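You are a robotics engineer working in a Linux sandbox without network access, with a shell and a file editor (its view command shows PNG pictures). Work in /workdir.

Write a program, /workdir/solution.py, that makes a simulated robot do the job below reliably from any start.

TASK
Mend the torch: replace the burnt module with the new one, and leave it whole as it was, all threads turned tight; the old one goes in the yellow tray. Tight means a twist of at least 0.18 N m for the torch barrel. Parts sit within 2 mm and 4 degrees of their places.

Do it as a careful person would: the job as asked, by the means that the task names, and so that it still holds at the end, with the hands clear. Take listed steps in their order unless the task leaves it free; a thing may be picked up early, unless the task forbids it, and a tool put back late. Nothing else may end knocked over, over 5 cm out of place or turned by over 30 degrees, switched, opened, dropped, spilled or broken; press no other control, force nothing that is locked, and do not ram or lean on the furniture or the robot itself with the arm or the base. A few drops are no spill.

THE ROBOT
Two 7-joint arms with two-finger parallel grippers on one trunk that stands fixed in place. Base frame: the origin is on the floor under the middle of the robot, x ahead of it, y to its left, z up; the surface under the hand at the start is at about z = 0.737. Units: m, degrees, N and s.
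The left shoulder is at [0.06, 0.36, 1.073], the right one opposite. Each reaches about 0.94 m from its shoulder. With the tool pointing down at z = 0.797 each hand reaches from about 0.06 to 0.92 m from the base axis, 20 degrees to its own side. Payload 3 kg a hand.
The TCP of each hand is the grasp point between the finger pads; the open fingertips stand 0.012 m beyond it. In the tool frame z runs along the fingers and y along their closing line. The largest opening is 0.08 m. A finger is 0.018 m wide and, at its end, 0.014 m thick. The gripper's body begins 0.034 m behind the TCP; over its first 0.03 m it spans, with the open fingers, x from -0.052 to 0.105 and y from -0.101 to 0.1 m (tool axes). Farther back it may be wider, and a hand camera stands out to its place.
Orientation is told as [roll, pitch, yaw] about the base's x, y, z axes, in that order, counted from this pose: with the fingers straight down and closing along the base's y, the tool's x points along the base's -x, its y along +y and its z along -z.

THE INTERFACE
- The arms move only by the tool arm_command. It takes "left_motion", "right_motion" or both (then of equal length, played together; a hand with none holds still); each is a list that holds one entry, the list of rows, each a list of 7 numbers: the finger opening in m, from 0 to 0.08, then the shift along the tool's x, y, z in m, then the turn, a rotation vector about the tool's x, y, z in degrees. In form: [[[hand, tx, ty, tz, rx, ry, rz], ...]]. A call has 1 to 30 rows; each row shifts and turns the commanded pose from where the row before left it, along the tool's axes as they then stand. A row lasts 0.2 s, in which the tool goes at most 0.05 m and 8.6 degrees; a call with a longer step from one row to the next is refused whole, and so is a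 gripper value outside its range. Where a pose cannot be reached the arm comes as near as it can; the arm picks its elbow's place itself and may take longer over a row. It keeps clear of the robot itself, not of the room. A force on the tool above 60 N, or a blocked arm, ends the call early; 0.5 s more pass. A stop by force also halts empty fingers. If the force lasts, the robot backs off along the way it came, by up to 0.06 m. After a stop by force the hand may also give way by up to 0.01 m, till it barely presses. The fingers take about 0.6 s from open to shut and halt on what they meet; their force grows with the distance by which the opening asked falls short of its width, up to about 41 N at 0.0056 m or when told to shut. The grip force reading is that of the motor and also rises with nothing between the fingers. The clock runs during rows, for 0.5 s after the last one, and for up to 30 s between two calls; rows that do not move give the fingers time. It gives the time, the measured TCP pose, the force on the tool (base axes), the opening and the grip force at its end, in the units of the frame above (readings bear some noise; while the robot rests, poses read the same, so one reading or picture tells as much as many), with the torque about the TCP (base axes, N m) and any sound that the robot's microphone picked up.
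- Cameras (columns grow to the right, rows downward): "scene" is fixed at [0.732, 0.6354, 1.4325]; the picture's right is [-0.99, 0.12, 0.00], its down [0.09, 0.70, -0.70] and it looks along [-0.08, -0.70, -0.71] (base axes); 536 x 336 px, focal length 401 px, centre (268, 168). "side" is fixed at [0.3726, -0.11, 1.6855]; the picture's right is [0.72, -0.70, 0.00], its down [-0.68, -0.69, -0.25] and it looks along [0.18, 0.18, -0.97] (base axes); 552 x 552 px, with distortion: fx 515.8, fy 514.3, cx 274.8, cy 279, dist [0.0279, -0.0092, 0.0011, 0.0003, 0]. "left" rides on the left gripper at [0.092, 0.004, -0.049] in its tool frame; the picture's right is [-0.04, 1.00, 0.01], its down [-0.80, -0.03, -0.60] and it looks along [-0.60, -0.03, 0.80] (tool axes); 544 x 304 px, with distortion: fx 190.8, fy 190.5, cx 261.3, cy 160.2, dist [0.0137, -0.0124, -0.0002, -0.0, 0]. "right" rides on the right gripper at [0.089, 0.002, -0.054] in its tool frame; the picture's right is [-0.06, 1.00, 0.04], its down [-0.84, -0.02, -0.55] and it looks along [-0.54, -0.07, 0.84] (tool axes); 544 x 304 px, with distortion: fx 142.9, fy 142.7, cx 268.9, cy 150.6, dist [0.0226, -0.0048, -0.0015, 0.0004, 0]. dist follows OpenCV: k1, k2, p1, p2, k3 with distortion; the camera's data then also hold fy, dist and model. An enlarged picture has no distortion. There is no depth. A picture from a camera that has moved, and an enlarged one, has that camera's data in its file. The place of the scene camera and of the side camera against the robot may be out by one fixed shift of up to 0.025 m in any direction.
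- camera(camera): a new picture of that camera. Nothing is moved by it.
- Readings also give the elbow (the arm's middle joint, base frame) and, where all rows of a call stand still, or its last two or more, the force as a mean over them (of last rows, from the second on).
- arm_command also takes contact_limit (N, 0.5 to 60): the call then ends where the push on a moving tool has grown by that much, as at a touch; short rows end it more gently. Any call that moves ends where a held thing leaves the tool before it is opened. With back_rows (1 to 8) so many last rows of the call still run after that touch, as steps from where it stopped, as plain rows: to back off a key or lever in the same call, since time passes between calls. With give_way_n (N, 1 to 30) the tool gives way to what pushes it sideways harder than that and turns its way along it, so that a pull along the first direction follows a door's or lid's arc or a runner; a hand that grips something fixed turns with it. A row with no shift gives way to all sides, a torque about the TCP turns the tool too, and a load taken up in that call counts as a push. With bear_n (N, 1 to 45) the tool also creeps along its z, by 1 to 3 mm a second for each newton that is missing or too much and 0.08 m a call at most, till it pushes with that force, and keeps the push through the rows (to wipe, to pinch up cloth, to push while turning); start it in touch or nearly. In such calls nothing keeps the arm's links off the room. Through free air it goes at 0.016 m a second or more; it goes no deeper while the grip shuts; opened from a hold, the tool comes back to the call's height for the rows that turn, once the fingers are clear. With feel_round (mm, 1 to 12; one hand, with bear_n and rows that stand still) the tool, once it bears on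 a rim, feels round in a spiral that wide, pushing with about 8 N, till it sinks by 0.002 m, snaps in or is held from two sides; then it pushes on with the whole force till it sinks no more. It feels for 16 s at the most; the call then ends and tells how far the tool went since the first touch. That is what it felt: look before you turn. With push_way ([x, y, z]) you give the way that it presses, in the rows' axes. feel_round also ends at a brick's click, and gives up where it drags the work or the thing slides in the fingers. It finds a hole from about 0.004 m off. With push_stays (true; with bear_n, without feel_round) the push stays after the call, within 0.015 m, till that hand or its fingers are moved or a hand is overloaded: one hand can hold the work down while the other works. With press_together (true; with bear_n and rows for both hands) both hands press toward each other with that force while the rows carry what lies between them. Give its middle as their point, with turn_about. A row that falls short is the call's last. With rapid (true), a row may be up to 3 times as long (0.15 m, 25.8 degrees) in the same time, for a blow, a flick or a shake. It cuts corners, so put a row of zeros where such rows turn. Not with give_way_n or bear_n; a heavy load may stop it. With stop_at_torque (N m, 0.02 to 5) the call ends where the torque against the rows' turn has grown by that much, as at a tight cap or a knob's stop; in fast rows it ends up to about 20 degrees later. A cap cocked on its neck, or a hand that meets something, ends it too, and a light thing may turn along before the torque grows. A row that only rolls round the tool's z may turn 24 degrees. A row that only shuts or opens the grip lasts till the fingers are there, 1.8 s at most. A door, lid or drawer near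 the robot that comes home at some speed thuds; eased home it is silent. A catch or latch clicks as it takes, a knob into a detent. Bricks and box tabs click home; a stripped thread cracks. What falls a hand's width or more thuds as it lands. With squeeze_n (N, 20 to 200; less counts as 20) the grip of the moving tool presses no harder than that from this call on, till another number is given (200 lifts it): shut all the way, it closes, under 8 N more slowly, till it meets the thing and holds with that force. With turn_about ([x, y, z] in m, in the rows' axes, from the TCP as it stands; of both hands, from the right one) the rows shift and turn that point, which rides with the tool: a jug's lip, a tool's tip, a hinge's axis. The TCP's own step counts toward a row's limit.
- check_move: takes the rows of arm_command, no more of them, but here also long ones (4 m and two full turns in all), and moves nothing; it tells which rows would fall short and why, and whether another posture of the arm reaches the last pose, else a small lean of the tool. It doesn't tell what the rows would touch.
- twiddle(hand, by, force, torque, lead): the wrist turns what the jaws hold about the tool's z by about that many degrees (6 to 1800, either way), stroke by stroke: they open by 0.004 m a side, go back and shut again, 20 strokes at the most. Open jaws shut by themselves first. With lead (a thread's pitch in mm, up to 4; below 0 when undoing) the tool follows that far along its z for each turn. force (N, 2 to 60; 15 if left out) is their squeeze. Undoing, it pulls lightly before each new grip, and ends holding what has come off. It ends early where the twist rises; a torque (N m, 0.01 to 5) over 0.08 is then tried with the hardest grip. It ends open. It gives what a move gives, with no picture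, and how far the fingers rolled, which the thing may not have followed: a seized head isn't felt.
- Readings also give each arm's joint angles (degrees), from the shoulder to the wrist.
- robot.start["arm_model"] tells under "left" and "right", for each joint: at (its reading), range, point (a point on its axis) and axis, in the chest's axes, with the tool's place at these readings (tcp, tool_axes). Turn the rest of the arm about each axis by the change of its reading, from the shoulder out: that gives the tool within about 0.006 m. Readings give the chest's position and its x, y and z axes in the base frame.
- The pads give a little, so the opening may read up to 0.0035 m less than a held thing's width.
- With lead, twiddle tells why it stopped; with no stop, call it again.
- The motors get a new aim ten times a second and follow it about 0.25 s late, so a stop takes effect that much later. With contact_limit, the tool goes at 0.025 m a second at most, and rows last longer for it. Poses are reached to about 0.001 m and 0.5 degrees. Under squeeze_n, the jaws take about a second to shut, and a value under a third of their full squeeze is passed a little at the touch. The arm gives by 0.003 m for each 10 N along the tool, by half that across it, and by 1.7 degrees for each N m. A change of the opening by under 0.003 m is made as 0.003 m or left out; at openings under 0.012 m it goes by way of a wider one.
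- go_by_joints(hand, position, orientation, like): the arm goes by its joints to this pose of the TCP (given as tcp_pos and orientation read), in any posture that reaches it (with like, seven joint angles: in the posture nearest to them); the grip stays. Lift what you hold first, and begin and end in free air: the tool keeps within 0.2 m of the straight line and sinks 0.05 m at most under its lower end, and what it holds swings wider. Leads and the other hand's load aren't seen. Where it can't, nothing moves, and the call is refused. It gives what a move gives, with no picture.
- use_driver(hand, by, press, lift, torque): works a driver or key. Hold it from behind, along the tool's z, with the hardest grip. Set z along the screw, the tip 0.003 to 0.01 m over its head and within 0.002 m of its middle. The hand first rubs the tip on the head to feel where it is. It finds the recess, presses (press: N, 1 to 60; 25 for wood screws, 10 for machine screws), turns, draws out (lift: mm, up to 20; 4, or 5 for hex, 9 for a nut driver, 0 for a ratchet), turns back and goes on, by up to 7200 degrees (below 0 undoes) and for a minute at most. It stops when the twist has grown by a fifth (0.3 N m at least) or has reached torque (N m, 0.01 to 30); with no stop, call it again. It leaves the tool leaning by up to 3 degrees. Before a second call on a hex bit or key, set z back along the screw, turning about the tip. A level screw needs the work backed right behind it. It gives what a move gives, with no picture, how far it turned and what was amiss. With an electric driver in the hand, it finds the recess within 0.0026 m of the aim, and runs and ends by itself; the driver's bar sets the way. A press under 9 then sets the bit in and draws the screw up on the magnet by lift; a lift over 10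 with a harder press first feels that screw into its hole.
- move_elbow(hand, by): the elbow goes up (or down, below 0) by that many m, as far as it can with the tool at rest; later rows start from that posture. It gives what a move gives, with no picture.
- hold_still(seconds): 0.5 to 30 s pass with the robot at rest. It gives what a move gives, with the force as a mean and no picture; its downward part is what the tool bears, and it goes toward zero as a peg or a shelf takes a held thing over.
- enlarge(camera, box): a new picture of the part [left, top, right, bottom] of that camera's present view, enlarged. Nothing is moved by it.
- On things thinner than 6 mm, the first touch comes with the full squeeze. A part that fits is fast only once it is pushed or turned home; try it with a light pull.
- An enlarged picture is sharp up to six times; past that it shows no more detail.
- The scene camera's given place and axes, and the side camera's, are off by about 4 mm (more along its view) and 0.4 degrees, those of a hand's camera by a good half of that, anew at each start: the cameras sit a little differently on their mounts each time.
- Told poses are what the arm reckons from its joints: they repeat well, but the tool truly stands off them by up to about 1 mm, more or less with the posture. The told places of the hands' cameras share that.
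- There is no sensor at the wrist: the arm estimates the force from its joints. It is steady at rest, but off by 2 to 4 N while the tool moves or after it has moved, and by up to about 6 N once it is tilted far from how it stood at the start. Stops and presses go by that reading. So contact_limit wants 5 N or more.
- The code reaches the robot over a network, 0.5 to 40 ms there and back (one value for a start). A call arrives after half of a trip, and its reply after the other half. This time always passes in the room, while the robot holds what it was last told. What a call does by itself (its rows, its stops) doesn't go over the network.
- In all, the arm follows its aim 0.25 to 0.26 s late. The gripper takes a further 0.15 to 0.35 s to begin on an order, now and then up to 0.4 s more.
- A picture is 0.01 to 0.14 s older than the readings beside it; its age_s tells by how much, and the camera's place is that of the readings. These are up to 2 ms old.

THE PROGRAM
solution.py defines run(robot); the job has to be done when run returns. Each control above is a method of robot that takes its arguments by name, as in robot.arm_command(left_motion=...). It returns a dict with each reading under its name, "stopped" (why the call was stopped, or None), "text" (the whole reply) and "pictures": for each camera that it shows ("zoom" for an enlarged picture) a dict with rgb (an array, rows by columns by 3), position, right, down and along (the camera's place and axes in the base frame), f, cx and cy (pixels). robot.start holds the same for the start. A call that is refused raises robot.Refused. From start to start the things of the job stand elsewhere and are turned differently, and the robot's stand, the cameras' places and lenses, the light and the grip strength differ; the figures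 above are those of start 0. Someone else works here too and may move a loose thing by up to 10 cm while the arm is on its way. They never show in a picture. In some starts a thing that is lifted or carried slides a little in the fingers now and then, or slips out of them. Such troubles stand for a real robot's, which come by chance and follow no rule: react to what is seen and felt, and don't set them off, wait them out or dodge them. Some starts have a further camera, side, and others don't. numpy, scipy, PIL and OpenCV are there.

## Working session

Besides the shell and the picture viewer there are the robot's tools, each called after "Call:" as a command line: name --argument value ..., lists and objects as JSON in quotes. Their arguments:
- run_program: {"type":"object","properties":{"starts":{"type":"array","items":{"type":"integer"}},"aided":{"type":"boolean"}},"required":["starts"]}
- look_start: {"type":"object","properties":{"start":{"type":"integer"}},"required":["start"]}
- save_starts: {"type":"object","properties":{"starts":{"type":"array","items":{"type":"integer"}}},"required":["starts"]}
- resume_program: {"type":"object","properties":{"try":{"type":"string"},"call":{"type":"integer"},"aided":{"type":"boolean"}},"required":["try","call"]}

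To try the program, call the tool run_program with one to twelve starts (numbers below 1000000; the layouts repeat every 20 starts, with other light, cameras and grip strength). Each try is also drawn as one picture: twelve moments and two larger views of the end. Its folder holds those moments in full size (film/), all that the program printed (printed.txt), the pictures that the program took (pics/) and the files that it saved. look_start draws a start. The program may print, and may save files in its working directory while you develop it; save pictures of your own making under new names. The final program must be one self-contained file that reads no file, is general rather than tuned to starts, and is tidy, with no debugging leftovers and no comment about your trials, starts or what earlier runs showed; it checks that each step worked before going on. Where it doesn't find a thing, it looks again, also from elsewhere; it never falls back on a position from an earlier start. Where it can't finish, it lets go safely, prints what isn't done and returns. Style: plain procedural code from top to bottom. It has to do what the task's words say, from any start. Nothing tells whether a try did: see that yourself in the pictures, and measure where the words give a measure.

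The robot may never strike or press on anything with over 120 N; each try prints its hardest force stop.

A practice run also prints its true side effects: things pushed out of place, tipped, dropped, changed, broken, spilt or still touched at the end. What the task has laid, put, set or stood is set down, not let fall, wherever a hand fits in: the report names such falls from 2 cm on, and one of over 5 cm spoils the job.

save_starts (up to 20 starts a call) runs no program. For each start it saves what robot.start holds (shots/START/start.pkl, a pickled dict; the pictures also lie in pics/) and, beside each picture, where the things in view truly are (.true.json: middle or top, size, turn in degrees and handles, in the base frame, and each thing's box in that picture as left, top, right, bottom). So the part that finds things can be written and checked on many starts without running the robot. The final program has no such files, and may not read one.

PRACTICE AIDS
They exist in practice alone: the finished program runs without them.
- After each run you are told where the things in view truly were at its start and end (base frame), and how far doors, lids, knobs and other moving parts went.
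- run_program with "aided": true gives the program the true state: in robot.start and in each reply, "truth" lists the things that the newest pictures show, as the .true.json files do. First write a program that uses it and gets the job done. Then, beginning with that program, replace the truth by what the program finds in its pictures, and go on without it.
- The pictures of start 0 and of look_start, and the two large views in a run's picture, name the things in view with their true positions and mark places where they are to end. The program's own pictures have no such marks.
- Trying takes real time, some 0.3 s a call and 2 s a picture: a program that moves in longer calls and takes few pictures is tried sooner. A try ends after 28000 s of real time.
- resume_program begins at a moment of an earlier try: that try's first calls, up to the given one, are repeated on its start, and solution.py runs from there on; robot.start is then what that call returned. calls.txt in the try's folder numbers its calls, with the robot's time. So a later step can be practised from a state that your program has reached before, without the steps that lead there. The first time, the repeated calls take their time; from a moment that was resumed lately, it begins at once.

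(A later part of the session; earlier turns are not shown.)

```bash
cd /workdir && ls -la . dev runs | head -150 && cat dev/vis.py
```

```text
.:
total 44
drwxr-xr-x  7 agent agent  4096 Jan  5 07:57 .
drwxr-xr-x 22 root  root   4096 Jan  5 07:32 ..
drwxr-xr-x  2 agent agent  4096 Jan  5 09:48 dev
drwxr-xr-x  2 agent agent  4096 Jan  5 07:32 pics
drwxr-xr-x 44 agent agent  4096 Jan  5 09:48 runs
drwxr-xr-x 42 agent agent  4096 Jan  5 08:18 shots
-rw-r--r--  1 agent agent 15725 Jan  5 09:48 solution.py
drwxr-xr-x  3 agent agent  4096 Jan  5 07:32 start0

dev:
total 15340
drwxr-xr-x 2 agent agent    4096 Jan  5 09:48 .
drwxr-xr-x 7 agent agent    4096 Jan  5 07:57 ..
-rw-r--r-- 1 agent agent    9388 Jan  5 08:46 aided.py
-rw-r--r-- 1 agent agent    1437 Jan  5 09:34 cal.pkl
-rw-r--r-- 1 agent agent    2920 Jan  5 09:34 cal2.pkl
-rw-r--r-- 1 agent agent    2348 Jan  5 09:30 data.py
-rw-r--r-- 1 agent agent   49020 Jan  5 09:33 fits.pkl
-rw-r--r-- 1 agent agent    4508 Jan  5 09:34 learn.py
-rw-r--r-- 1 agent agent    4146 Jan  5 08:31 lib0.py
-rw-r--r-- 1 agent agent 2201439 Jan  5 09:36 m.png
-rw-r--r-- 1 agent agent 2755483 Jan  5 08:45 m1.png
-rw-r--r-- 1 agent agent 3450214 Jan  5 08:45 m2.png
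-rw-r--r-- 1 agent agent 3658233 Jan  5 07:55 m_scene.png
-rw-r--r-- 1 agent agent 3448494 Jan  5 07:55 m_side.png
-rw-r--r-- 1 agent agent    1903 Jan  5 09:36 maps.py
-rw-r--r-- 1 agent agent     830 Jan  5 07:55 mont.py
-rw-r--r-- 1 agent agent    2191 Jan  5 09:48 p_marg.py
-rw-r--r-- 1 agent agent    1840 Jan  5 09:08 p_tip.py
-rw-r--r-- 1 agent agent    1902 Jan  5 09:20 p_tip2.py
-rw-r--r-- 1 agent agent    2598 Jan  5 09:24 p_tip3.py
-rw-r--r-- 1 agent agent     882 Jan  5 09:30 t1.py
-rw-r--r-- 1 agent agent     549 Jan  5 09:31 t2.py
-rw-r--r-- 1 agent agent     685 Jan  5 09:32 t3.py
-rw-r--r-- 1 agent agent     506 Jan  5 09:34 t4.py
-rw-r--r-- 1 agent agent    1435 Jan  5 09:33 t5.py
-rw-r--r-- 1 agent agent     938 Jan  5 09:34 t6.py
-rw-r--r-- 1 agent agent    1188 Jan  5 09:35 t7.py
-rw-r--r-- 1 agent agent    1046 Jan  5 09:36 t8.py
-rw-r--r-- 1 agent agent     314 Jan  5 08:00 truth.py
-rw-r--r-- 1 agent agent     381 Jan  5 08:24 v.py
-rw-r--r-- 1 agent agent   13714 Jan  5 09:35 vis.py

runs:
total 176
drwxr-xr-x 44 agent agent 4096 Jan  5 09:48 .
drwxr-xr-x  7 agent agent 4096 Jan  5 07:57 ..
drwxr-xr-x  4 agent agent 4096 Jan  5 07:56 002_start3
drwxr-xr-x  4 agent agent 4096 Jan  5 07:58 003_start3
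drwxr-xr-x  4 agent agent 4096 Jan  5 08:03 004_start3
drwxr-xr-x  4 agent agent 4096 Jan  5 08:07 005_start3
drwxr-xr-x  4 agent agent 4096 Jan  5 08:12 006_start23
drwxr-xr-x  4 agent agent 4096 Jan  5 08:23 008_start0
drwxr-xr-x  4 agent agent 4096 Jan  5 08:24 008_start1
drwxr-xr-x  4 agent agent 4096 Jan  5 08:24 008_start12
drwxr-xr-x  4 agent agent 4096 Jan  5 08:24 008_start14
drwxr-xr-x  4 agent agent 4096 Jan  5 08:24 008_start15
drwxr-xr-x  4 agent agent 4096 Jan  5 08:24 008_start17
drwxr-xr-x  4 agent agent 4096 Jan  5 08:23 008_start19
drwxr-xr-x  4 agent agent 4096 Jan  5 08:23 008_start2
drwxr-xr-x  4 agent agent 4096 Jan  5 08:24 008_start4
drwxr-xr-x  4 agent agent 4096 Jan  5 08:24 008_start7
drwxr-xr-x  4 agent agent 4096 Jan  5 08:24 008_start8
drwxr-xr-x  4 agent agent 4096 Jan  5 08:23 008_start9
drwxr-xr-x  4 agent agent 4096 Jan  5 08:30 009_start10
drwxr-xr-x  4 agent agent 4096 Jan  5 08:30 009_start3
drwxr-xr-x  4 agent agent 4096 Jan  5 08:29 009_start5
drwxr-xr-x  4 agent agent 4096 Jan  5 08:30 009_start6
drwxr-xr-x  4 agent agent 4096 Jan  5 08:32 010_start3
drwxr-xr-x  4 agent agent 4096 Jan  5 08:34 010_start5
drwxr-xr-x  4 agent agent 4096 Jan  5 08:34 010_start6
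drwxr-xr-x  4 agent agent 4096 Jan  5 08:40 011_start3
drwxr-xr-x  4 agent agent 4096 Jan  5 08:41 011_start5
drwxr-xr-x  4 agent agent 4096 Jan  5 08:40 011_start6
drwxr-xr-x  4 agent agent 4096 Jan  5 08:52 012_start20
drwxr-xr-x  4 agent agent 4096 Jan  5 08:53 012_start21
drwxr-xr-x  4 agent agent 4096 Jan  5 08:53 012_start22
drwxr-xr-x  4 agent agent 4096 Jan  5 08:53 012_start24
drwxr-xr-x  4 agent agent 4096 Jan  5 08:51 012_start27
drwxr-xr-x  4 agent agent 4096 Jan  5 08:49 012_start28
drwxr-xr-x  4 agent agent 4096 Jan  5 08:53 012_start29
drwxr-xr-x  4 agent agent 4096 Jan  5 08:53 012_start30
drwxr-xr-x  4 agent agent 4096 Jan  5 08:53 012_start31
drwxr-xr-x  4 agent agent 4096 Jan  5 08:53 012_start33
drwxr-xr-x  4 agent agent 4096 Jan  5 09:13 013_start20
drwxr-xr-x  4 agent agent 4096 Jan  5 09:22 014_start20
drwxr-xr-x  4 agent agent 4096 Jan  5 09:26 015_start20
drwxr-xr-x  4 agent agent 4096 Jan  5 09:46 016_start24
drwxr-xr-x  4 agent agent 4096 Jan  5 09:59 017_start24
import cv2
import numpy as np
from scipy import ndimage
from scipy.optimize import least_squares
from scipy.spatial.transform import Rotation

UP = np.array([0.0, 0.0, 1.0])

# The parts are solids of revolution, in mm from their middles, before scaling.
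# A ring is (radius, height, where it shows, what it shows): it shows on the
# side "s", from the top "t" or from the foot "f", as an edge or as a colour.
# A wall is (radius, lower height, upper height), a dome (radius, height).
SHAPES = {
    "barrel": dict(radius=28.0, foot=-30.7, top=30.7, walls=[(28.0, -29, 29)], rings=[
        (28.0, -30.7, "sf", "edge"), (24.0, -30.7, "f", "edge"), (28.0, 21.3, "s", "edge"),
        (28.0, 29.65, "s", "edge"), (27.0, 30.7, "st", "edge"), (17.95, 30.7, "t", "edge"),
        (28.0, -20, "s", "dark"), (28.0, 5, "s", "dark"), (26.0, -30.7, "f", "dark"),
        (28.0, 25, "s", "copper"), (22.5, 30.7, "t", "copper")]),
    "optics": dict(radius=21.0, foot=-14.2, top=26.0, walls=[(21.1, -13, 20)], rings=[
        (21.0, -14.2, "sf", "edge"), (21.0, 14.2, "s", "edge"), (21.1, 21.8, "st", "edge"),
        (21.0, -7, "s", "grey"), (21.0, 7, "s", "grey"), (21.0, 18, "s", "green")]),
    "reflector": dict(radius=21.0, foot=-14.2, top=14.2, walls=[(21.1, -13, 13)], rings=[
        (21.0, -14.2, "sf", "edge"), (21.0, 14.2, "st", "edge"), (18.0, 14.2, "t", "edge"),
        (21.0, -7, "s", "grey"), (21.0, 7, "s", "grey")]),
    "lens": dict(radius=21.0, foot=-9.0, top=9.0, walls=[(21.1, -2, 2)], rings=[
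        (21.0, -3.8, "sf", "edge"), (21.1, 3.8, "st", "edge"), (21.0, 0, "s", "green")]),
    "new module": dict(radius=14.5, foot=-14.1, top=9.9, walls=[(14.6, -12, 8)], dome=(4.1, 9.7), rings=[
        (14.5, -13.2, "sf", "edge"), (14.55, 8.8, "s", "edge"), (13.5, 9.85, "st", "edge"), (11.55, 10.0, "t", "edge"),
        (8.0, 10.0, "t", "pale"), (1.2, 12.0, "t", "yellow")]),
    "burnt module": dict(radius=14.5, foot=-14.1, top=9.9, walls=[(14.6, -12, 8)], rings=[
        (14.5, -13.2, "sf", "edge"), (14.55, 8.8, "st", "edge"),
        (14.5, -8, "s", "dark"), (14.5, 3, "s", "dark"), (9.0, 9.9, "t", "dark"), (9.0, -14.1, "f", "dark")]),
}
COLOURS = ["dark", "copper", "green", "grey", "pale", "yellow"]
W = dict(scale=1.0, mount_error=np.zeros(6))


def unit(v):
    return v / (np.linalg.norm(v, axis=-1, keepdims=True) + 1e-12)


def turn(vector):
    return cv2.Rodrigues(np.asarray(vector, float))[0]


def frame(view, error=None):
    """The camera's place and its axes as rows, with the mount's error taken out."""
    error = W["mount_error"] if error is None else error
    axes = np.array([view["right"], view["down"], view["along"]])
    return view["position"] + error[:3] @ axes, turn(error[3:]) @ axes


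def project(view, points, error=None):
    eye, axes = frame(view, error)
    d = (points - eye) @ axes.T
    return d[..., :2] / np.maximum(d[..., 2:], 0.01) * view["f"] + [view["cx"], view["cy"]]


def outline(kind, axis, sight, scale, gap):
    """Points of a part that show from the end of `sight`, about `gap` mm apart.

    Gives their offsets from the part's middle, the edge's way at each, and what each shows."""
    shape = SHAPES[kind]
    sight = sight * 1000 / scale
    height = sight @ axis
    e1 = unit(sight - height * axis + 1e-6)
    e2 = np.cross(axis, e1)
    out, far = sight @ e1, np.linalg.norm(sight)
    points, ways, shows = [], [], []
    for r, h, where, what in shape["rings"]:
        a = np.linspace(0, 2 * np.pi, max(6, int(6.3 * r / gap / (1 if what == "edge" else 2))), endpoint=False)
        end = ("t" in where and height - h > 0.15 * far) or ("f" in where and h - height > 0.15 * far)
        a = a[end | (("s" in where) & (out * np.cos(a) - r > 0.12 * far))][:, None]
        points.append(r * (np.cos(a) * e1 + np.sin(a) * e2) + h * axis)
        ways.append(np.cos(a) * e2 - np.sin(a) * e1)
        shows += [what] * len(a)
    for r, low, high in shape["walls"]:
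        if out > 1.3 * r:
            h = np.linspace(low, high, 1 + int((high - low) * out / far / gap))[:, None]
            for sign in (-1, 1):
                points.append(r * (r / out * e1 + sign * np.sqrt(1 - (r / out) ** 2) * e2) + h * axis)
                ways.append(np.tile(axis, (len(h), 1)))
                shows += ["edge"] * len(h)
    if "dome" in shape and height > shape["top"]:
        r, h = shape["dome"]
        e3 = np.cross(unit(sight - h * axis), e2)
        a = np.linspace(0.15, np.pi - 0.15, 7)[:, None]
        points.append(r * (np.cos(a) * e2 + np.sin(a) * e3) + h * axis)
        ways.append(np.cos(a) * e3 - np.sin(a) * e2)
        shows += ["edge"] * len(a)
    return np.vstack(points) * scale / 1000, np.vstack(ways), np.array(shows)


def nearest_edges(view, uv, along, reach):
    """For each point, the offset in pixels across its edge to the best edge in the picture, and its strength."""
    if "smooth" not in view:
        view["smooth"] = cv2.GaussianBlur(np.sqrt(view["rgb"].astype(np.float32) + 20) * 24, (0, 0), 0.8)
    across = along[:, ::-1] * [1, -1]
    steps = np.arange(-np.ceil(reach) - 2, np.ceil(reach) + 2.1, 0.5)
    grid = (uv[:, None] + steps[:, None] * across[:, None]).astype(np.float32)
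    line = sum(cv2.remap(view["smooth"], grid + np.float32(k * along[:, None]), None, cv2.INTER_LINEAR,
                         borderMode=cv2.BORDER_REPLICATE) for k in (-3, -1.5, 0, 1.5, 3)) / 5
    slope = np.linalg.norm(line[:, 2:] - line[:, :-2], axis=2)
    before, here, after = slope[:, :-2], slope[:, 1:-1], slope[:, 2:]
    steps = steps[2:-2]
    merit = here / (here + 20) * np.exp(-0.5 * (steps / reach) ** 2) * ((here >= before) & (here > after))
    at = (np.arange(len(uv)), merit.argmax(1))
    shift = 0.25 * (after[at] - before[at]) / np.maximum(2 * here[at] - before[at] - after[at], 1e-6)
    inside = np.all((uv > 3) & (uv < np.array(view["rgb"].shape[1::-1]) - 4), axis=1)
    return across, steps[at[1]] + np.clip(shift, -0.25, 0.25), here[at] * (merit[at] > 0), inside


def refine(kind, views, centre, axis, loose, reaches):
    """Fits a part's edges to the pictures. `loose` tells how far its x, y, z (m) and lean (rad) may be off."""
    sigma = np.array([*loose, loose[3]])
    e1 = unit(np.cross(axis, [0.36, 0.48, 0.8]))
    leans = np.array([e1, np.cross(axis, e1)])
    x = np.zeros(5)
    for reach in reaches:
        middle, up = centre + x[:3], turn(x[3:] @ leans) @ axis
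        found = []
        for view in views:
            sight = frame(view)[0] - middle
            px = view["f"] / np.linalg.norm(sight) / 1000
            offsets, ways, shows = outline(kind, up, sight, W["scale"], 1.5)
            offsets, ways = offsets[shows == "edge"], ways[shows == "edge"]
            uv = project(view, middle + offsets)
            moves = [(project(view, middle + offsets + 1e-5 * way) - uv) / 1e-5
                     for way in (ways, *np.eye(3), *np.cross(leans[:, None], offsets))]
            across, shift, strength, inside = nearest_edges(view, uv, unit(moves[0]), max(1.0, reach * px))
            slopes = np.sum(moves[1:] * across, axis=2).T / px * sigma
            found.append((slopes, -shift / px, inside * strength ** 2 / (strength ** 2 + 9), inside))
        slopes, miss, trust, inside = map(np.concatenate, zip(*found))
        step = np.zeros(5)
        for _ in range(4):
            weight = 4 * trust / (1 + ((miss + slopes @ step) / (0.6 * reach)) ** 2) ** 2
            step = -np.linalg.solve(slopes.T * weight @ slopes + np.eye(5), slopes.T * weight @ miss + x / sigma)
        x += step * sigma
    agree = np.exp(-0.5 * ((miss + slopes @ step) / (0.7 * reach)) ** 2)
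    return dict(kind=kind, centre=centre + x[:3], axis=turn(x[3:] @ leans) @ axis,
                support=np.sum(trust * agree) / max(inside.sum(), 0.7 * len(inside)))


def ramp(value, low, high):
    return np.clip((value - low) / (high - low), 0, 1)


def colour_maps(rgb):
    r, g, b = np.moveaxis(rgb.astype(np.float32) + 1, -1, 0)
    bright = np.maximum(np.maximum(r, g), b)
    rich = 1 - np.minimum(np.minimum(r, g), b) / bright
    return dict(dark=ramp(bright, 150, 95),
                copper=np.maximum(ramp(b / r, 0.8, 0.62) * ramp(g / r, 1.1, 0.98), ramp(r, 225, 245)),
                green=ramp(r / g, 0.8, 0.6) * ramp(b / g, 0.98, 0.85),
                grey=ramp(rich, 0.35, 0.2) * ramp(bright, 45, 70),
                pale=ramp(rich, 0.4, 0.25) * ramp(bright, 55, 85),
                yellow=ramp(b / g, 0.7, 0.45) * ramp(g / r, 0.55, 0.68) * ramp(g / r, 1.2, 1.08) * ramp(bright, 50, 80))


def evidence(view, shrink):
    """Maps of the shrunk picture: eight of its edges, by their direction, then those of COLOURS."""
    if shrink not in view:
        rgb = cv2.resize(view["rgb"], None, fx=1 / shrink, fy=1 / shrink, interpolation=cv2.INTER_AREA)
        tone = cv2.GaussianBlur(np.sqrt(rgb.astype(np.float32) + 20) * 24, (0, 0), 0.6)
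        du, dv = cv2.Scharr(tone, -1, 1, 0) / 32, cv2.Scharr(tone, -1, 0, 1) / 32
        total = np.sum(du ** 2 + dv ** 2, axis=2)
        maps = []
        for a in np.arange(8) * np.pi / 8:
            along = np.sum((du * float(np.cos(a)) + dv * float(np.sin(a))) ** 2, axis=2)
            edge = np.maximum(total - 6 * along, 0)
            edge = edge / (edge + 25)
            maps.append(0.7 * cv2.dilate(edge, None) + 0.3 * edge)
        colours = colour_maps(rgb)
        view[shrink] = np.pad(np.array(maps + [colours[name] for name in COLOURS]), ((0, 0), (1, 1), (1, 1)))
    return view[shrink]


def likeness(kind, view, centres, axis, step):
    """How well the picture agrees with the part at each of these nearby centres, from 0 to 1."""
    eye, axes = frame(view)
    middle = centres.mean(0)
    px = view["f"] / np.linalg.norm(eye - middle)
    shrink = max(1, round(px * step * 0.8) / 2)
    maps = evidence(view, shrink)
    offsets, ways, shows = outline(kind, axis, eye - middle, W["scale"], SHAPES[kind]["radius"] / 5)
    along = project(view, middle + offsets + 1e-4 * ways) - project(view, middle + offsets)
    layer = np.rint(np.arctan2(along[:, 1], along[:, 0]) * 8 / np.pi).astype(int) % 8
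    for k, name in enumerate(COLOURS):
        layer[shows == name] = 8 + k
    x, y, z = np.float32(axes @ (centres - eye).T)[:, :, None] + np.float32(axes @ offsets.T)[:, None]
    zoom = view["f"] / shrink / np.maximum(z, 0.01)
    u = np.clip(x * zoom + (view["cx"] + 0.5) / shrink + 1, 0, maps.shape[2] - 1).astype(int)
    v = np.clip(y * zoom + (view["cy"] + 0.5) / shrink + 1, 0, maps.shape[1] - 1).astype(int)
    value = maps[layer, v, u]
    score = value[:, layer < 8].mean(1)
    for k in np.unique(layer[layer >= 8]):
        score *= 0.3 + 0.7 * ramp(value[:, layer == k].mean(1), 0, 0.7)
    return score


def sweep(kind, views, centres, axes, step, count):
    """The `count` most likely, well parted poses among all pairs of these centres and axes."""
    tiles = np.unique(np.floor((centres - centres.min(0)) / 0.05), axis=0, return_inverse=True)[1].ravel()
    scores = np.zeros((len(views), len(centres), len(axes)), np.float32)
    for tile in range(tiles.max() + 1):
        members = np.flatnonzero(tiles == tile)
        for k, view in enumerate(views):
            uv = project(view, centres[members])
            if np.any(np.all((uv > 0) & (uv < view["rgb"].shape[1::-1]), axis=1)):
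                for j, axis in enumerate(axes):
                    scores[k, members, j] = likeness(kind, view, centres[members], axis, step)
    score = np.sort(scores, axis=0)[-3:].mean(0)
    poses = []
    while len(poses) < count and score.max() > 0:
        i, j = np.unravel_index(score.argmax(), score.shape)
        poses.append((centres[i], axes[j], score[i, j]))
        near = np.linalg.norm(centres - centres[i], axis=1) < 2.5 * step
        score[np.ix_(near, np.array(axes) @ axes[j] > 0.95)] = 0
    return poses


def lattice(centre, spans, step):
    steps = [np.arange(-int(span / step), int(span / step) + 1) * step for span in spans]
    return centre + np.stack(np.meshgrid(*steps, indexing="ij"), -1).reshape(-1, 3)


def measure(kind, view, centres, axes, loose, step=0.0015):
    """The part's best fitting pose in a close picture, with its support from 0 to 1."""
    fits = [dict(kind=kind, centre=centres.mean(0), axis=axes[0], support=0.0)]
    for centre, axis, _ in sweep(kind, [view], centres, axes, step, 5):
        fit = refine(kind, [view], centre, axis, loose, (1.5, 1.5, 1.0, 1.0, 0.7, 0.5, 0.4))
        fits.append(fit)
    return max(fits, key=lambda fit: fit["support"])


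def calibrate(sightings, width=None):
    """Finds the parts' scale and the error of the camera's mount from looks at the standing barrel.

    A sighting is a view with the barrel's unscaled place and its axis in the camera's axes."""
    def misses(x):
        rows = [x[4:7] / 0.0025, x[7:] / 0.003, [] if width is None else [(x[3] * 0.056 - width) / 0.0004]]
        for view, place, axis in sightings:
            eye, axes = frame(view, x[4:])
            far = np.linalg.norm(place)
            miss = axes @ (x[:3] - eye) - x[3] * place
            depth = miss @ place / far
            rows += [(miss - depth * place / far) / 0.0004, [depth / (0.0004 + 0.01 * far ** 2)],
                     (axis @ axes)[:2] / (0.04 * far)]
        return np.concatenate(rows)

    view, place, _ = sightings[0]
    eye, axes = frame(view)
    x = least_squares(misses, [*(eye + place @ axes), 1, *np.zeros(6)], loss="soft_l1", x_scale=0.01).x
    W.update(scale=x[3], mount_error=x[4:])
    return x[:3], np.sqrt(np.mean(misses(x) ** 2))


def sighting(view, fit):
    eye, axes = frame(view)
    return view, axes @ (fit["centre"] - eye) / W["scale"], axes @ fit["axis"]
```

```bash
cd /workdir && cat dev/maps.py dev/lib0.py dev/aided.py
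```

```text
from vis import *
CELL = 0.005
CORNER = np.array([0.1, -0.5])
GRID = CORNER + CELL * np.stack(np.meshgrid(np.arange(170), np.arange(220), indexing="ij"), -1)
LEVELS = CELL * np.arange(50)


def sample(view, image, height, outside=np.nan):
    """The image's values over the grid, on a level plane this high above the table."""
    points = np.dstack([GRID, np.full(GRID.shape[:2], W["table"] + height)])
    return cv2.remap(np.float32(image), np.float32(project(view, points)), None, cv2.INTER_NEAREST, borderValue=outside)


def bare_table(view):
    """The pixels that are smooth and of the table's colour."""
    tone = np.log(cv2.GaussianBlur(np.float32(view["rgb"]), (0, 0), 0.8) + 10)
    light = tone.mean(2)
    detail = np.abs(light - cv2.GaussianBlur(light, (0, 0), 2.0))
    traits = [light, tone[..., 0] - tone[..., 1], tone[..., 2] - tone[..., 1], detail]
    offset = GRID - W["torch"][:2]
    around = (np.abs(offset[..., 0] + 0.05) < 0.1) & (np.abs(offset[..., 1]) < 0.25)
    usual = [np.nanmedian(sample(view, trait, 0)[around]) for trait in traits]
    bare = ((np.abs(traits[0] - usual[0] + 0.15) < 0.45) & (np.abs(traits[1] - usual[1]) < 0.1)
            & (np.abs(traits[2] - usual[2] + 0.03) < 0.15) & (detail < 0.008 + 3.5 * usual[3]))
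    labels, _ = ndimage.label(~bare, np.ones((3, 3)))
    return cv2.erode(np.uint8(bare | (np.bincount(labels.ravel())[labels] < 8)), np.ones((5, 5), np.uint8))


def carve(views):
    """How high things may stand on each cell: space is free where a view sees bare table through it."""
    masks = [bare_table(view) for view in views]
    heights = np.zeros(GRID.shape[:2])
    for level in LEVELS:
        seen = np.array([sample(view, mask, level) for view, mask in zip(views, masks)])
        taken = ~np.any(seen == 1, axis=0) & (np.sum(seen == 0, axis=0) >= (2 if level else 0))
        heights[taken] = level + CELL
    return heights
import numpy as np, cv2, pickle
from scipy.spatial.transform import Rotation as Rot
R0=np.diag([-1.,1.,-1.])
def rot_of(o): return Rot.from_euler('xyz',o,degrees=True).as_matrix()@R0
def down(yaw,pitch=0,roll=0): return rot_of([roll,pitch,yaw])
S={}
def note(r):
    if 'clock' in r: S['r']=r
    if 'truth' in r and r['truth']:
        T=r['truth']; T=T['things'] if isinstance(T,dict) else T
        for o in T: S.setdefault('truth',{})[o['name']]={**S.get('truth',{}).get(o['name'],{}),**o}
    return r
def pose(h):
    r=S['r']; return np.array(r[h+'_tcp_pos']),rot_of(r[h+'_orientation'])
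def brief(h,tag=''):
    r=S['r']; print(tag,'t',r['clock'],'p',r[h+'_tcp_pos'],'o',r[h+'_orientation'],'F',r[h+'_wrist_force'],'M',r[h+'_moment'],'w',r[h+'_grip_width'],'g',r[h+'_finger_force'],'j',r[h+'_joint angles'],'stop',r['stopped'])
def rows_to(p,R,p1,R1,w,step=0.04,ang=8.0):
    d=np.array(p1)-p; rv=Rot.from_matrix(R.T@R1).as_rotvec()
    n=int(max(1,np.ceil(np.linalg.norm(d)/step),np.ceil(np.degrees(np.linalg.norm(rv))/ang)))
    rows=[]; dR=Rot.from_rotvec(rv/n).as_matrix()
    for k in range(n):
        rows.append([w,*map(float,R.T@d/n),*map(float,np.degrees(rv/n))]); R=R@dR
    return rows
def go(robot,h,p1,R1=None,w=None,step=0.04,ang=8.0,**kw):
    p,R=pose(h)
    if R1 is None: R1=R
    if w is None: w=S.get('w'+h,0.08)
    S['w'+h]=w
    rows=rows_to(p,R,p1,R1,w,step,ang)
    for i in range(0,len(rows),30):
        r=note(robot.arm_command(**{h+'_motion':[rows[i:i+30]]},**kw))
        if r['stopped']:
            if 'contact_limit' not in kw:
                brief(h,'UNEXPECTED'); note(robot.hold_still(seconds=2)); wide(robot,h,'lost'); show('after'); print([l for l in r['text'].split('\n') if not l.startswith(('left_','right_','chest'))]); raise StopIteration
            break
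    return r
def cmd(robot,h,rows,**kw):
    S['w'+h]=rows[-1][0]
    return note(robot.arm_command(**{h+'_motion':[rows]},**kw))
def grip(robot,h,w,n=1,**kw): return cmd(robot,h,[[w,0,0,0,0,0,0]]*n,**kw)
def proj(c,P):
    d=np.atleast_2d(P)-c['position']; z=d@c['along']; x=d@c['right']/z; y=d@c['down']/z
    if 'dist' in c:
        k1,k2,p1,p2,k3=c['dist']; r2=x*x+y*y; g=1+k1*r2+k2*r2**2+k3*r2**3
        x,y=x*g+2*p1*x*y+p2*(r2+2*x*x),y*g+p1*(r2+2*y*y)+2*p2*x*y
    return np.stack([c['f']*x+c['cx'],c.get('fy',c['f'])*y+c['cy']],-1)
def save(name,c):
    cv2.imwrite(name+'.png',c['rgb'][:,:,::-1]); pickle.dump(c,open(name+'.pkl','wb'))
def zoom(robot,cam,P,rad,name=None,c=None):
    if c is None: c=note(robot.camera(camera=cam))['pictures'][cam]
    u,v=proj(c,P)[0]; r=rad*c['f']/((np.array(P)-c['position'])@c['along'])
    H,W=c['rgb'].shape[:2]
    box=[int(max(0,u-r)),int(max(0,v-r)),int(min(W,u+r)),int(min(H,v+r))]
    z=robot.enlarge(camera=cam,box=box)
    z=z['pictures']['zoom']

    if name: save(name,z)
    return z
def show(tag):
    print(tag,{n.split()[-1] if 'torch' in n else n:(o.get('centre'),o.get('yaw'),o.get('tilt'),o.get('foot_top_z')) for n,o in S['truth'].items() if 'torch' in n or 'module' in n})
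def mount(robot,h):
    c=robot.start['pictures'][h]; p=np.array(robot.start[h+'_tcp_pos']); R=rot_of(robot.start[h+'_orientation'])
    m={k:v for k,v in c.items() if k!='rgb'}; m['position']=R.T@(c['position']-p)
    for k in('right','down','along'): m[k]=R.T@c[k]
    return m
def cam_now(robot,h):
    if 'm'+h not in S: S['m'+h]=mount(robot,h)
    c=dict(S['m'+h]); p,R=pose(h); c['position']=p+R@c['position']
    for k in('right','down','along'): c[k]=R@c[k]
    return c
def keep(name,c,h):
    c=dict(c); c['pose']=pose(h); c['hand']=h; c['truth']=dict(S['truth']); c['width']=S['r'][h+'_grip_width']; c['joints']=S['r'][h+'_joint angles']
    pickle.dump(c,open(name+'.pkl','wb'))
def wide(robot,h,name):
    c=note(robot.camera(camera=h))['pictures'][h]; keep(name,c,h); return c
def close(robot,h,P,rad,name):
    c=cam_now(robot,h)
    u,v=proj(c,P)[0]; r=max(26,rad*c['f']/((np.array(P)-c['position'])@c['along']))
    box=[int(max(0,u-r)),int(max(0,v-r)),int(min(544,u+r)),int(min(304,v+r))]
    z=note(robot.enlarge(camera=h,box=box))['pictures']['zoom']; keep(name,z,h); return z
from scipy import ndimage
GX,GY=np.meshgrid(np.arange(0.1,1.0,0.005),np.arange(-0.55,0.6,0.005),indexing='ij')
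def hand_pts(w):
    P=[]
    for (x0,x1,y0,y1,z) in [(-.009,.009,w/2,w/2+.014,-.012),(-.01,.01,w/2,w/2+.027,.015),(-.025,.025,0,.103,.034),(.07,.115,0,.02,.04),(-.056,-.028,0,.03,.044)]:
        for x in np.linspace(x0,x1,4):
            for y in np.linspace(y0,y1,6): P+=[[x,y,-z],[x,-y,-z]]
    return np.array(P)
def field(skip,extra=()):
    H=np.zeros_like(GX); T=S['truth']; tz=S['tz']
    def box(c,sx,sy,yaw,h):
        a=np.radians(yaw); u=(GX-c[0])*np.cos(a)+(GY-c[1])*np.sin(a); v=-(GX-c[0])*np.sin(a)+(GY-c[1])*np.cos(a)
        m=(abs(u)<sx/2)&(abs(v)<sy/2); hh=h(v) if callable(h) else np.full_like(H,h); H[m]=np.maximum(H[m],hh[m])
    for n,o in T.items():
        if n in skip or 'foot_top_z' not in o: continue
        h=o['foot_top_z'][1]-tz
        if n=='leaflet': o=S['leaf']; box(o['centre'],.42,.193,o['yaw'],lambda v:0.006+(v+.0965)*1.5)
        elif n in('yellow tray','torch case'): box(o['centre'],*o['size'][:2],o['yaw'],h)
        else:
            m=np.hypot(GX-o['centre'][0],GY-o['centre'][1])<o['size'][0]/2; H[m]=np.maximum(H[m],h)
        if n=='torch case': box(o['centre'],.115,.085,o['yaw'],0.02)
    return ndimage.distance_transform_edt(np.arange(0.002,0.3,0.005)[None,None]>H[...,None])*0.005
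def clear(F,p,yaw,w):
    P=p+hand_pts(w)@down(yaw).T
    return ndimage.map_coordinates(F,((P-[0.1,-0.55,S['tz']+.002])/0.005).T,order=1,mode='nearest').min()
def best_yaw(F,p,w):
    return max(range(-130,55,10),key=lambda y:min(clear(F,p,y,w),0.025)-abs(y+20)*1e-5)
def spot(skip,hgt):
    F=field(skip); b=S['b']; best=[]
    for x in np.arange(-0.15,0.05,0.02):
        for y in np.arange(-0.28,0.2,0.02):
            p=np.array([b[0]+x,b[1]+y,S['tz']+hgt])
            if not 0.35<np.hypot(p[0]-.06,p[1]-.36)<0.72: continue
            d=F[int((p[0]-.1)/.005),int((p[1]+.55)/.005),0]
            if d<0.05: continue
            yaw=best_yaw(F,p,0.08); m=np.array(S['truth']['new module']['centre'])
            best.append((min(clear(F,p,yaw,.08),.025)*3+min(d,.08)+min(np.linalg.norm((p-m)[:2]),.15)-0.1*np.hypot(x,y),tuple(p),yaw))
    _,p,yaw=max(best); return np.array(p),yaw
L='left'; N=[0]
def look(tag,P,rad):
    N[0]+=1; return close(robot_[0],L,P,rad,f'{N[0]:02d}_{tag}')
robot_=[None]
def tr(n): return np.array(S['truth'][n]['centre'])
def held(n,tag):
    p,R=pose(L); o=S['truth'][n]
    print(f"  {tag} t{S['r']['clock']} z{p[2]-S['tz']:.4f} rel",np.round(R.T@(tr(n)-p)*1000,1),'tilt',o['tilt'],'w',S['r']['left_grip_width'],'g',S['r']['left_finger_force'],'F',S['r']['left_wrist_force'],(S['r']['stopped'] or '')[:70],[ (k,v) for k,v in S['r'].items() if 'sound' in k or 'heard' in k])
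def settle(robot,p,R):
    es=[]
    for k in range(5):
        e=np.linalg.norm((pose(L)[0]-p)[:2]); es.append(round(e*1000,1))
        if e<0.0003: break
        go(robot,L,p,R)
    S.setdefault('es',[]).append(es)
def over(robot,xy,yaw,w=None):
    p,R=pose(L); z=S['safe']
    if p[2]<z-0.005: go(robot,L,[p[0],p[1],z],step=0.03)
    go(robot,L,[xy[0],xy[1],z],down(yaw),w=w,step=0.03)
def pick(robot,n,dz,dia,skip,yaw=None):
    for k in range(3):
        p=tr(n)+[0,0,dz]; w=min(0.08,dia+0.02)
        y=best_yaw(field(skip),p,w) if yaw is None else yaw
        over(robot,p,y,w); go(robot,L,p+[0,0,0.05],down(y)); (wide(robot,L,f'{N[0]:02d}_wide') if yaw is None else 0); look('see_'+n.split()[-1 if 'torch' in n else 0],p-[0,0,.012],0.045)
        if np.linalg.norm(tr(n)+[0,0,dz]-p)<0.004: break
        print('MOVED',n,p,tr(n),S['truth'][n]['tilt'])
    p=tr(n)+[0,0,dz]
    go(robot,L,p,down(y),step=0.015); settle(robot,p,down(y))
    grip(robot,L,0,squeeze_n=25); look('grip',p-[0,0,.008],0.05); held(n,'grip '+n)
    go(robot,L,p+[0,0,0.03],step=0.006); look('lift',p+[0,0,0.022],0.05); held(n,'lift')
    return p,y
def put(robot,n,p,yaw,up=0.02):
    over(robot,p,yaw); held(n,'over'); go(robot,L,p+[0,0,up+0.02],down(yaw),step=0.02); look('hover',p+[0,0,up],0.07); held(n,'hover')
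    if S['r']['left_grip_width']<0.01:
        wide(robot,L,'lost'); show('LOST'); raise StopIteration
    go(robot,L,p+[0,0,up],down(yaw),step=0.01); settle(robot,p+[0,0,up],down(yaw)); look('low',p+[0,0,up-.012],0.05)
    go(robot,L,pose(L)[0]-[0,0,up+0.005],step=0.0015,contact_limit=6); held(n,'touch %.1f'%((pose(L)[0][2]-p[2])*1000))
def release(robot,n):
    grip(robot,L,min(0.08,S['r']['left_grip_width']+0.016)); p=pose(L)[0]; go(robot,L,p+[0,0,0.05],step=0.015); look('left',p-[0,0,.012],0.045)
    print('  placed',n,np.round(tr(n)-[*tr('torch case')[:2],S['tz']],3),S['truth'][n]['tilt'])
def broad(robot,name,f=290):
    c=cam_now(robot,L); a=272*c['f']/f; b=152*c['f']/f; v=max(b,c['cy']-0.15*c['f'])
    z=note(robot.enlarge(camera=L,box=[int(max(0,c['cx']-a)),int(v-b),int(min(544,c['cx']+a)),int(v+b)]))['pictures']['zoom']; keep(name,z,L)
def search(robot,tag):
    b=S['b']; p=pose(L)[0]; go(robot,L,[p[0],p[1],1.06])
    for k,(x,y) in enumerate([(-0.14,0.1),(-0.12,-0.15),(0.02,-0.05)]):
        go(robot,L,[b[0]+x,b[1]+y,1.06],down(-10,20)); broad(robot,f'{tag}{k}')
def job(robot):
    note(robot.start); robot_[0]=robot; h=L
    p,_=pose('right'); go(robot,'right',[p[0],p[1],max(p[2],1.08)]); go(robot,'right',[0.36,-0.56,1.12],down(-20))
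    p,_=pose(h); go(robot,h,[p[0],p[1],max(p[2],1.08)])
    for k,(x,y,z,yaw,pitch) in enumerate([(0.66,0.24,1.08,0,25),(0.42,0.16,1.08,0,20),(0.44,-0.16,1.08,-10,20),(0.60,-0.03,1.08,-10,20)]):
        go(robot,h,[x,y,z],down(yaw,pitch)); broad(robot,f'z{k}'); wide(robot,h,f's{k}')
        for o in S['r']['truth']:
            if o['name']=='leaflet' and abs(o['centre'][1]-0.05)<0.25: S['leaf']=o
    T=S['truth']; b=S['b']=tr('torch barrel'); tz=S['tz']=T['new module']['foot_top_z'][0]; top=T['torch barrel']['foot_top_z'][1]; S['safe']=top+0.065
    over(robot,b,-20); B=np.array([b[0],b[1],top])
    for k,(yaw,pitch,dz) in enumerate([(-20,25,0.06),(50,0,0.035),(-30,0,0.035),(-110,0,0.035)]):
        go(robot,L,B+[0,0,dz],down(yaw,pitch)); close(robot,L,B-[0,0,.025],0.052,f'c{k}')
    Y=-20; go(robot,L,B+[0,0,.035],down(Y)); g=np.array([b[0],b[1],top-0.016]); go(robot,L,g,down(Y),step=0.02); settle(robot,g,down(Y))
    grip(robot,L,0,squeeze_n=25); s=(S['r']['left_grip_width']+0.0004)/0.056
    wo=0.056*s+0.012
    for k in range(9):
        grip(robot,L,wo); yaw=S['r']['left_orientation'][2]
        cmd(robot,L,[[wo,0,0,0,0,0,(yaw+100)/7]]*7); gg=g+[0,0,min(k*0.002*150/360,0.006)]; go(robot,L,gg,down(-100))
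        grip(robot,L,0); cmd(robot,L,[[0,0,0,0,0,0,-15]]*10); r=S['r']
        print('undo',np.round((pose(L)[0]-gg)*1000,1),r['left_orientation'],r['left_wrist_force'],r['left_moment'][2],T['torch barrel']['yaw'],T['torch barrel']['tilt'],round(T['torch barrel']['foot_top_z'][1]-top,3))
    grip(robot,L,wo); go(robot,L,gg,down(Y)); settle(robot,gg,down(Y)); grip(robot,L,0); look('before',g-[0,0,.03],0.05); go(robot,L,gg+[0,0,.005],step=0.002); look('after',g-[0,0,.03],0.05)
    held('torch barrel','off'); print('  stack',[np.round((tr(n)-tr('torch case'))[:2]*1000) for n in('burnt module','torch reflector','torch lens') if n in T])
    go(robot,L,[g[0],g[1],S['safe']],down(S['r']['left_orientation'][2]),step=0.006); look('lift',g+[0,0,0.04],0.06); held('torch barrel','lift')
    hb=pose(L)[0][2]-T['torch barrel']['foot_top_z'][0]
    pb,yb=spot(['torch barrel'],hb); put(robot,'torch barrel',pb,yb,0.008); release(robot,'torch barrel')
    O=['torch lens','torch reflector']
    go_,_=pick(robot,'torch reflector',0.002,0.042*s,O,Y)
    po,yo=spot(O,0.014*s+0.002); put(robot,'torch reflector',po,yo,0.008); release(robot,'torch reflector')
    over(robot,b,Y); wide(robot,L,'x')
    gm,_=pick(robot,'burnt module',0.010,0.029*s,[],Y)
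    over(robot,T['yellow tray']['centre'],Y); wide(robot,L,'tray')
    t=tr('yellow tray'); t[2]=tz+0.004+0.014*s+0.010; put(robot,'burnt module',t,(T['yellow tray']['yaw']+90+125)%180-125,0.008); release(robot,'burnt module')
    over(robot,b,Y); go(robot,L,gm+[0,0,0.03]); look('seat',gm-[0,0,.02],0.04)
    search(robot,'m'); pick(robot,'new module',0.010,0.029*s,['new module'])
    gm[:2]=tr('torch case')[:2]; put(robot,'new module',gm,Y,0.011); release(robot,'new module')
    pick(robot,'torch reflector',0.002,0.042*s,O)
    go_[:2]=tr('new module')[:2]; put(robot,'torch reflector',go_,Y,0.012); release(robot,'torch reflector')
    pick(robot,'torch barrel',0.0305*s-0.016,0.056*s,['torch barrel'])
    g[:2]=tr('torch case')[:2]; g[2]=T['torch lens']['foot_top_z'][1]-0.016; put(robot,'torch barrel',g,Y,0.063)
    for k in range(3):
        r=note(robot.twiddle(hand=L,by=1500,force=25,lead=2,torque=0.35)); look('tw',g,0.05); print('do',T['torch barrel']['yaw'],T['torch barrel']['tilt'],round(T['torch barrel']['foot_top_z'][1]-top,3),r['fingers rolled'],r['strokes'],r['stopped'],'rise',round(pose(L)[0][2]-g[2],4),r['left_moment'])
        if r['stopped']: break
    release(robot,'torch barrel'); over(robot,b,Y); show('END'); print(S['es'])
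def run(robot):
    import io,contextlib
    f=io.StringIO()
    try:
        with contextlib.redirect_stdout(f): job(robot)
    except StopIteration:
        print('LOST')
        with contextlib.redirect_stdout(f):
            S['wleft']=0.08; search(robot,'d'); show('DROPPED')
    finally: open('log.txt','w').write(f.getvalue())
```

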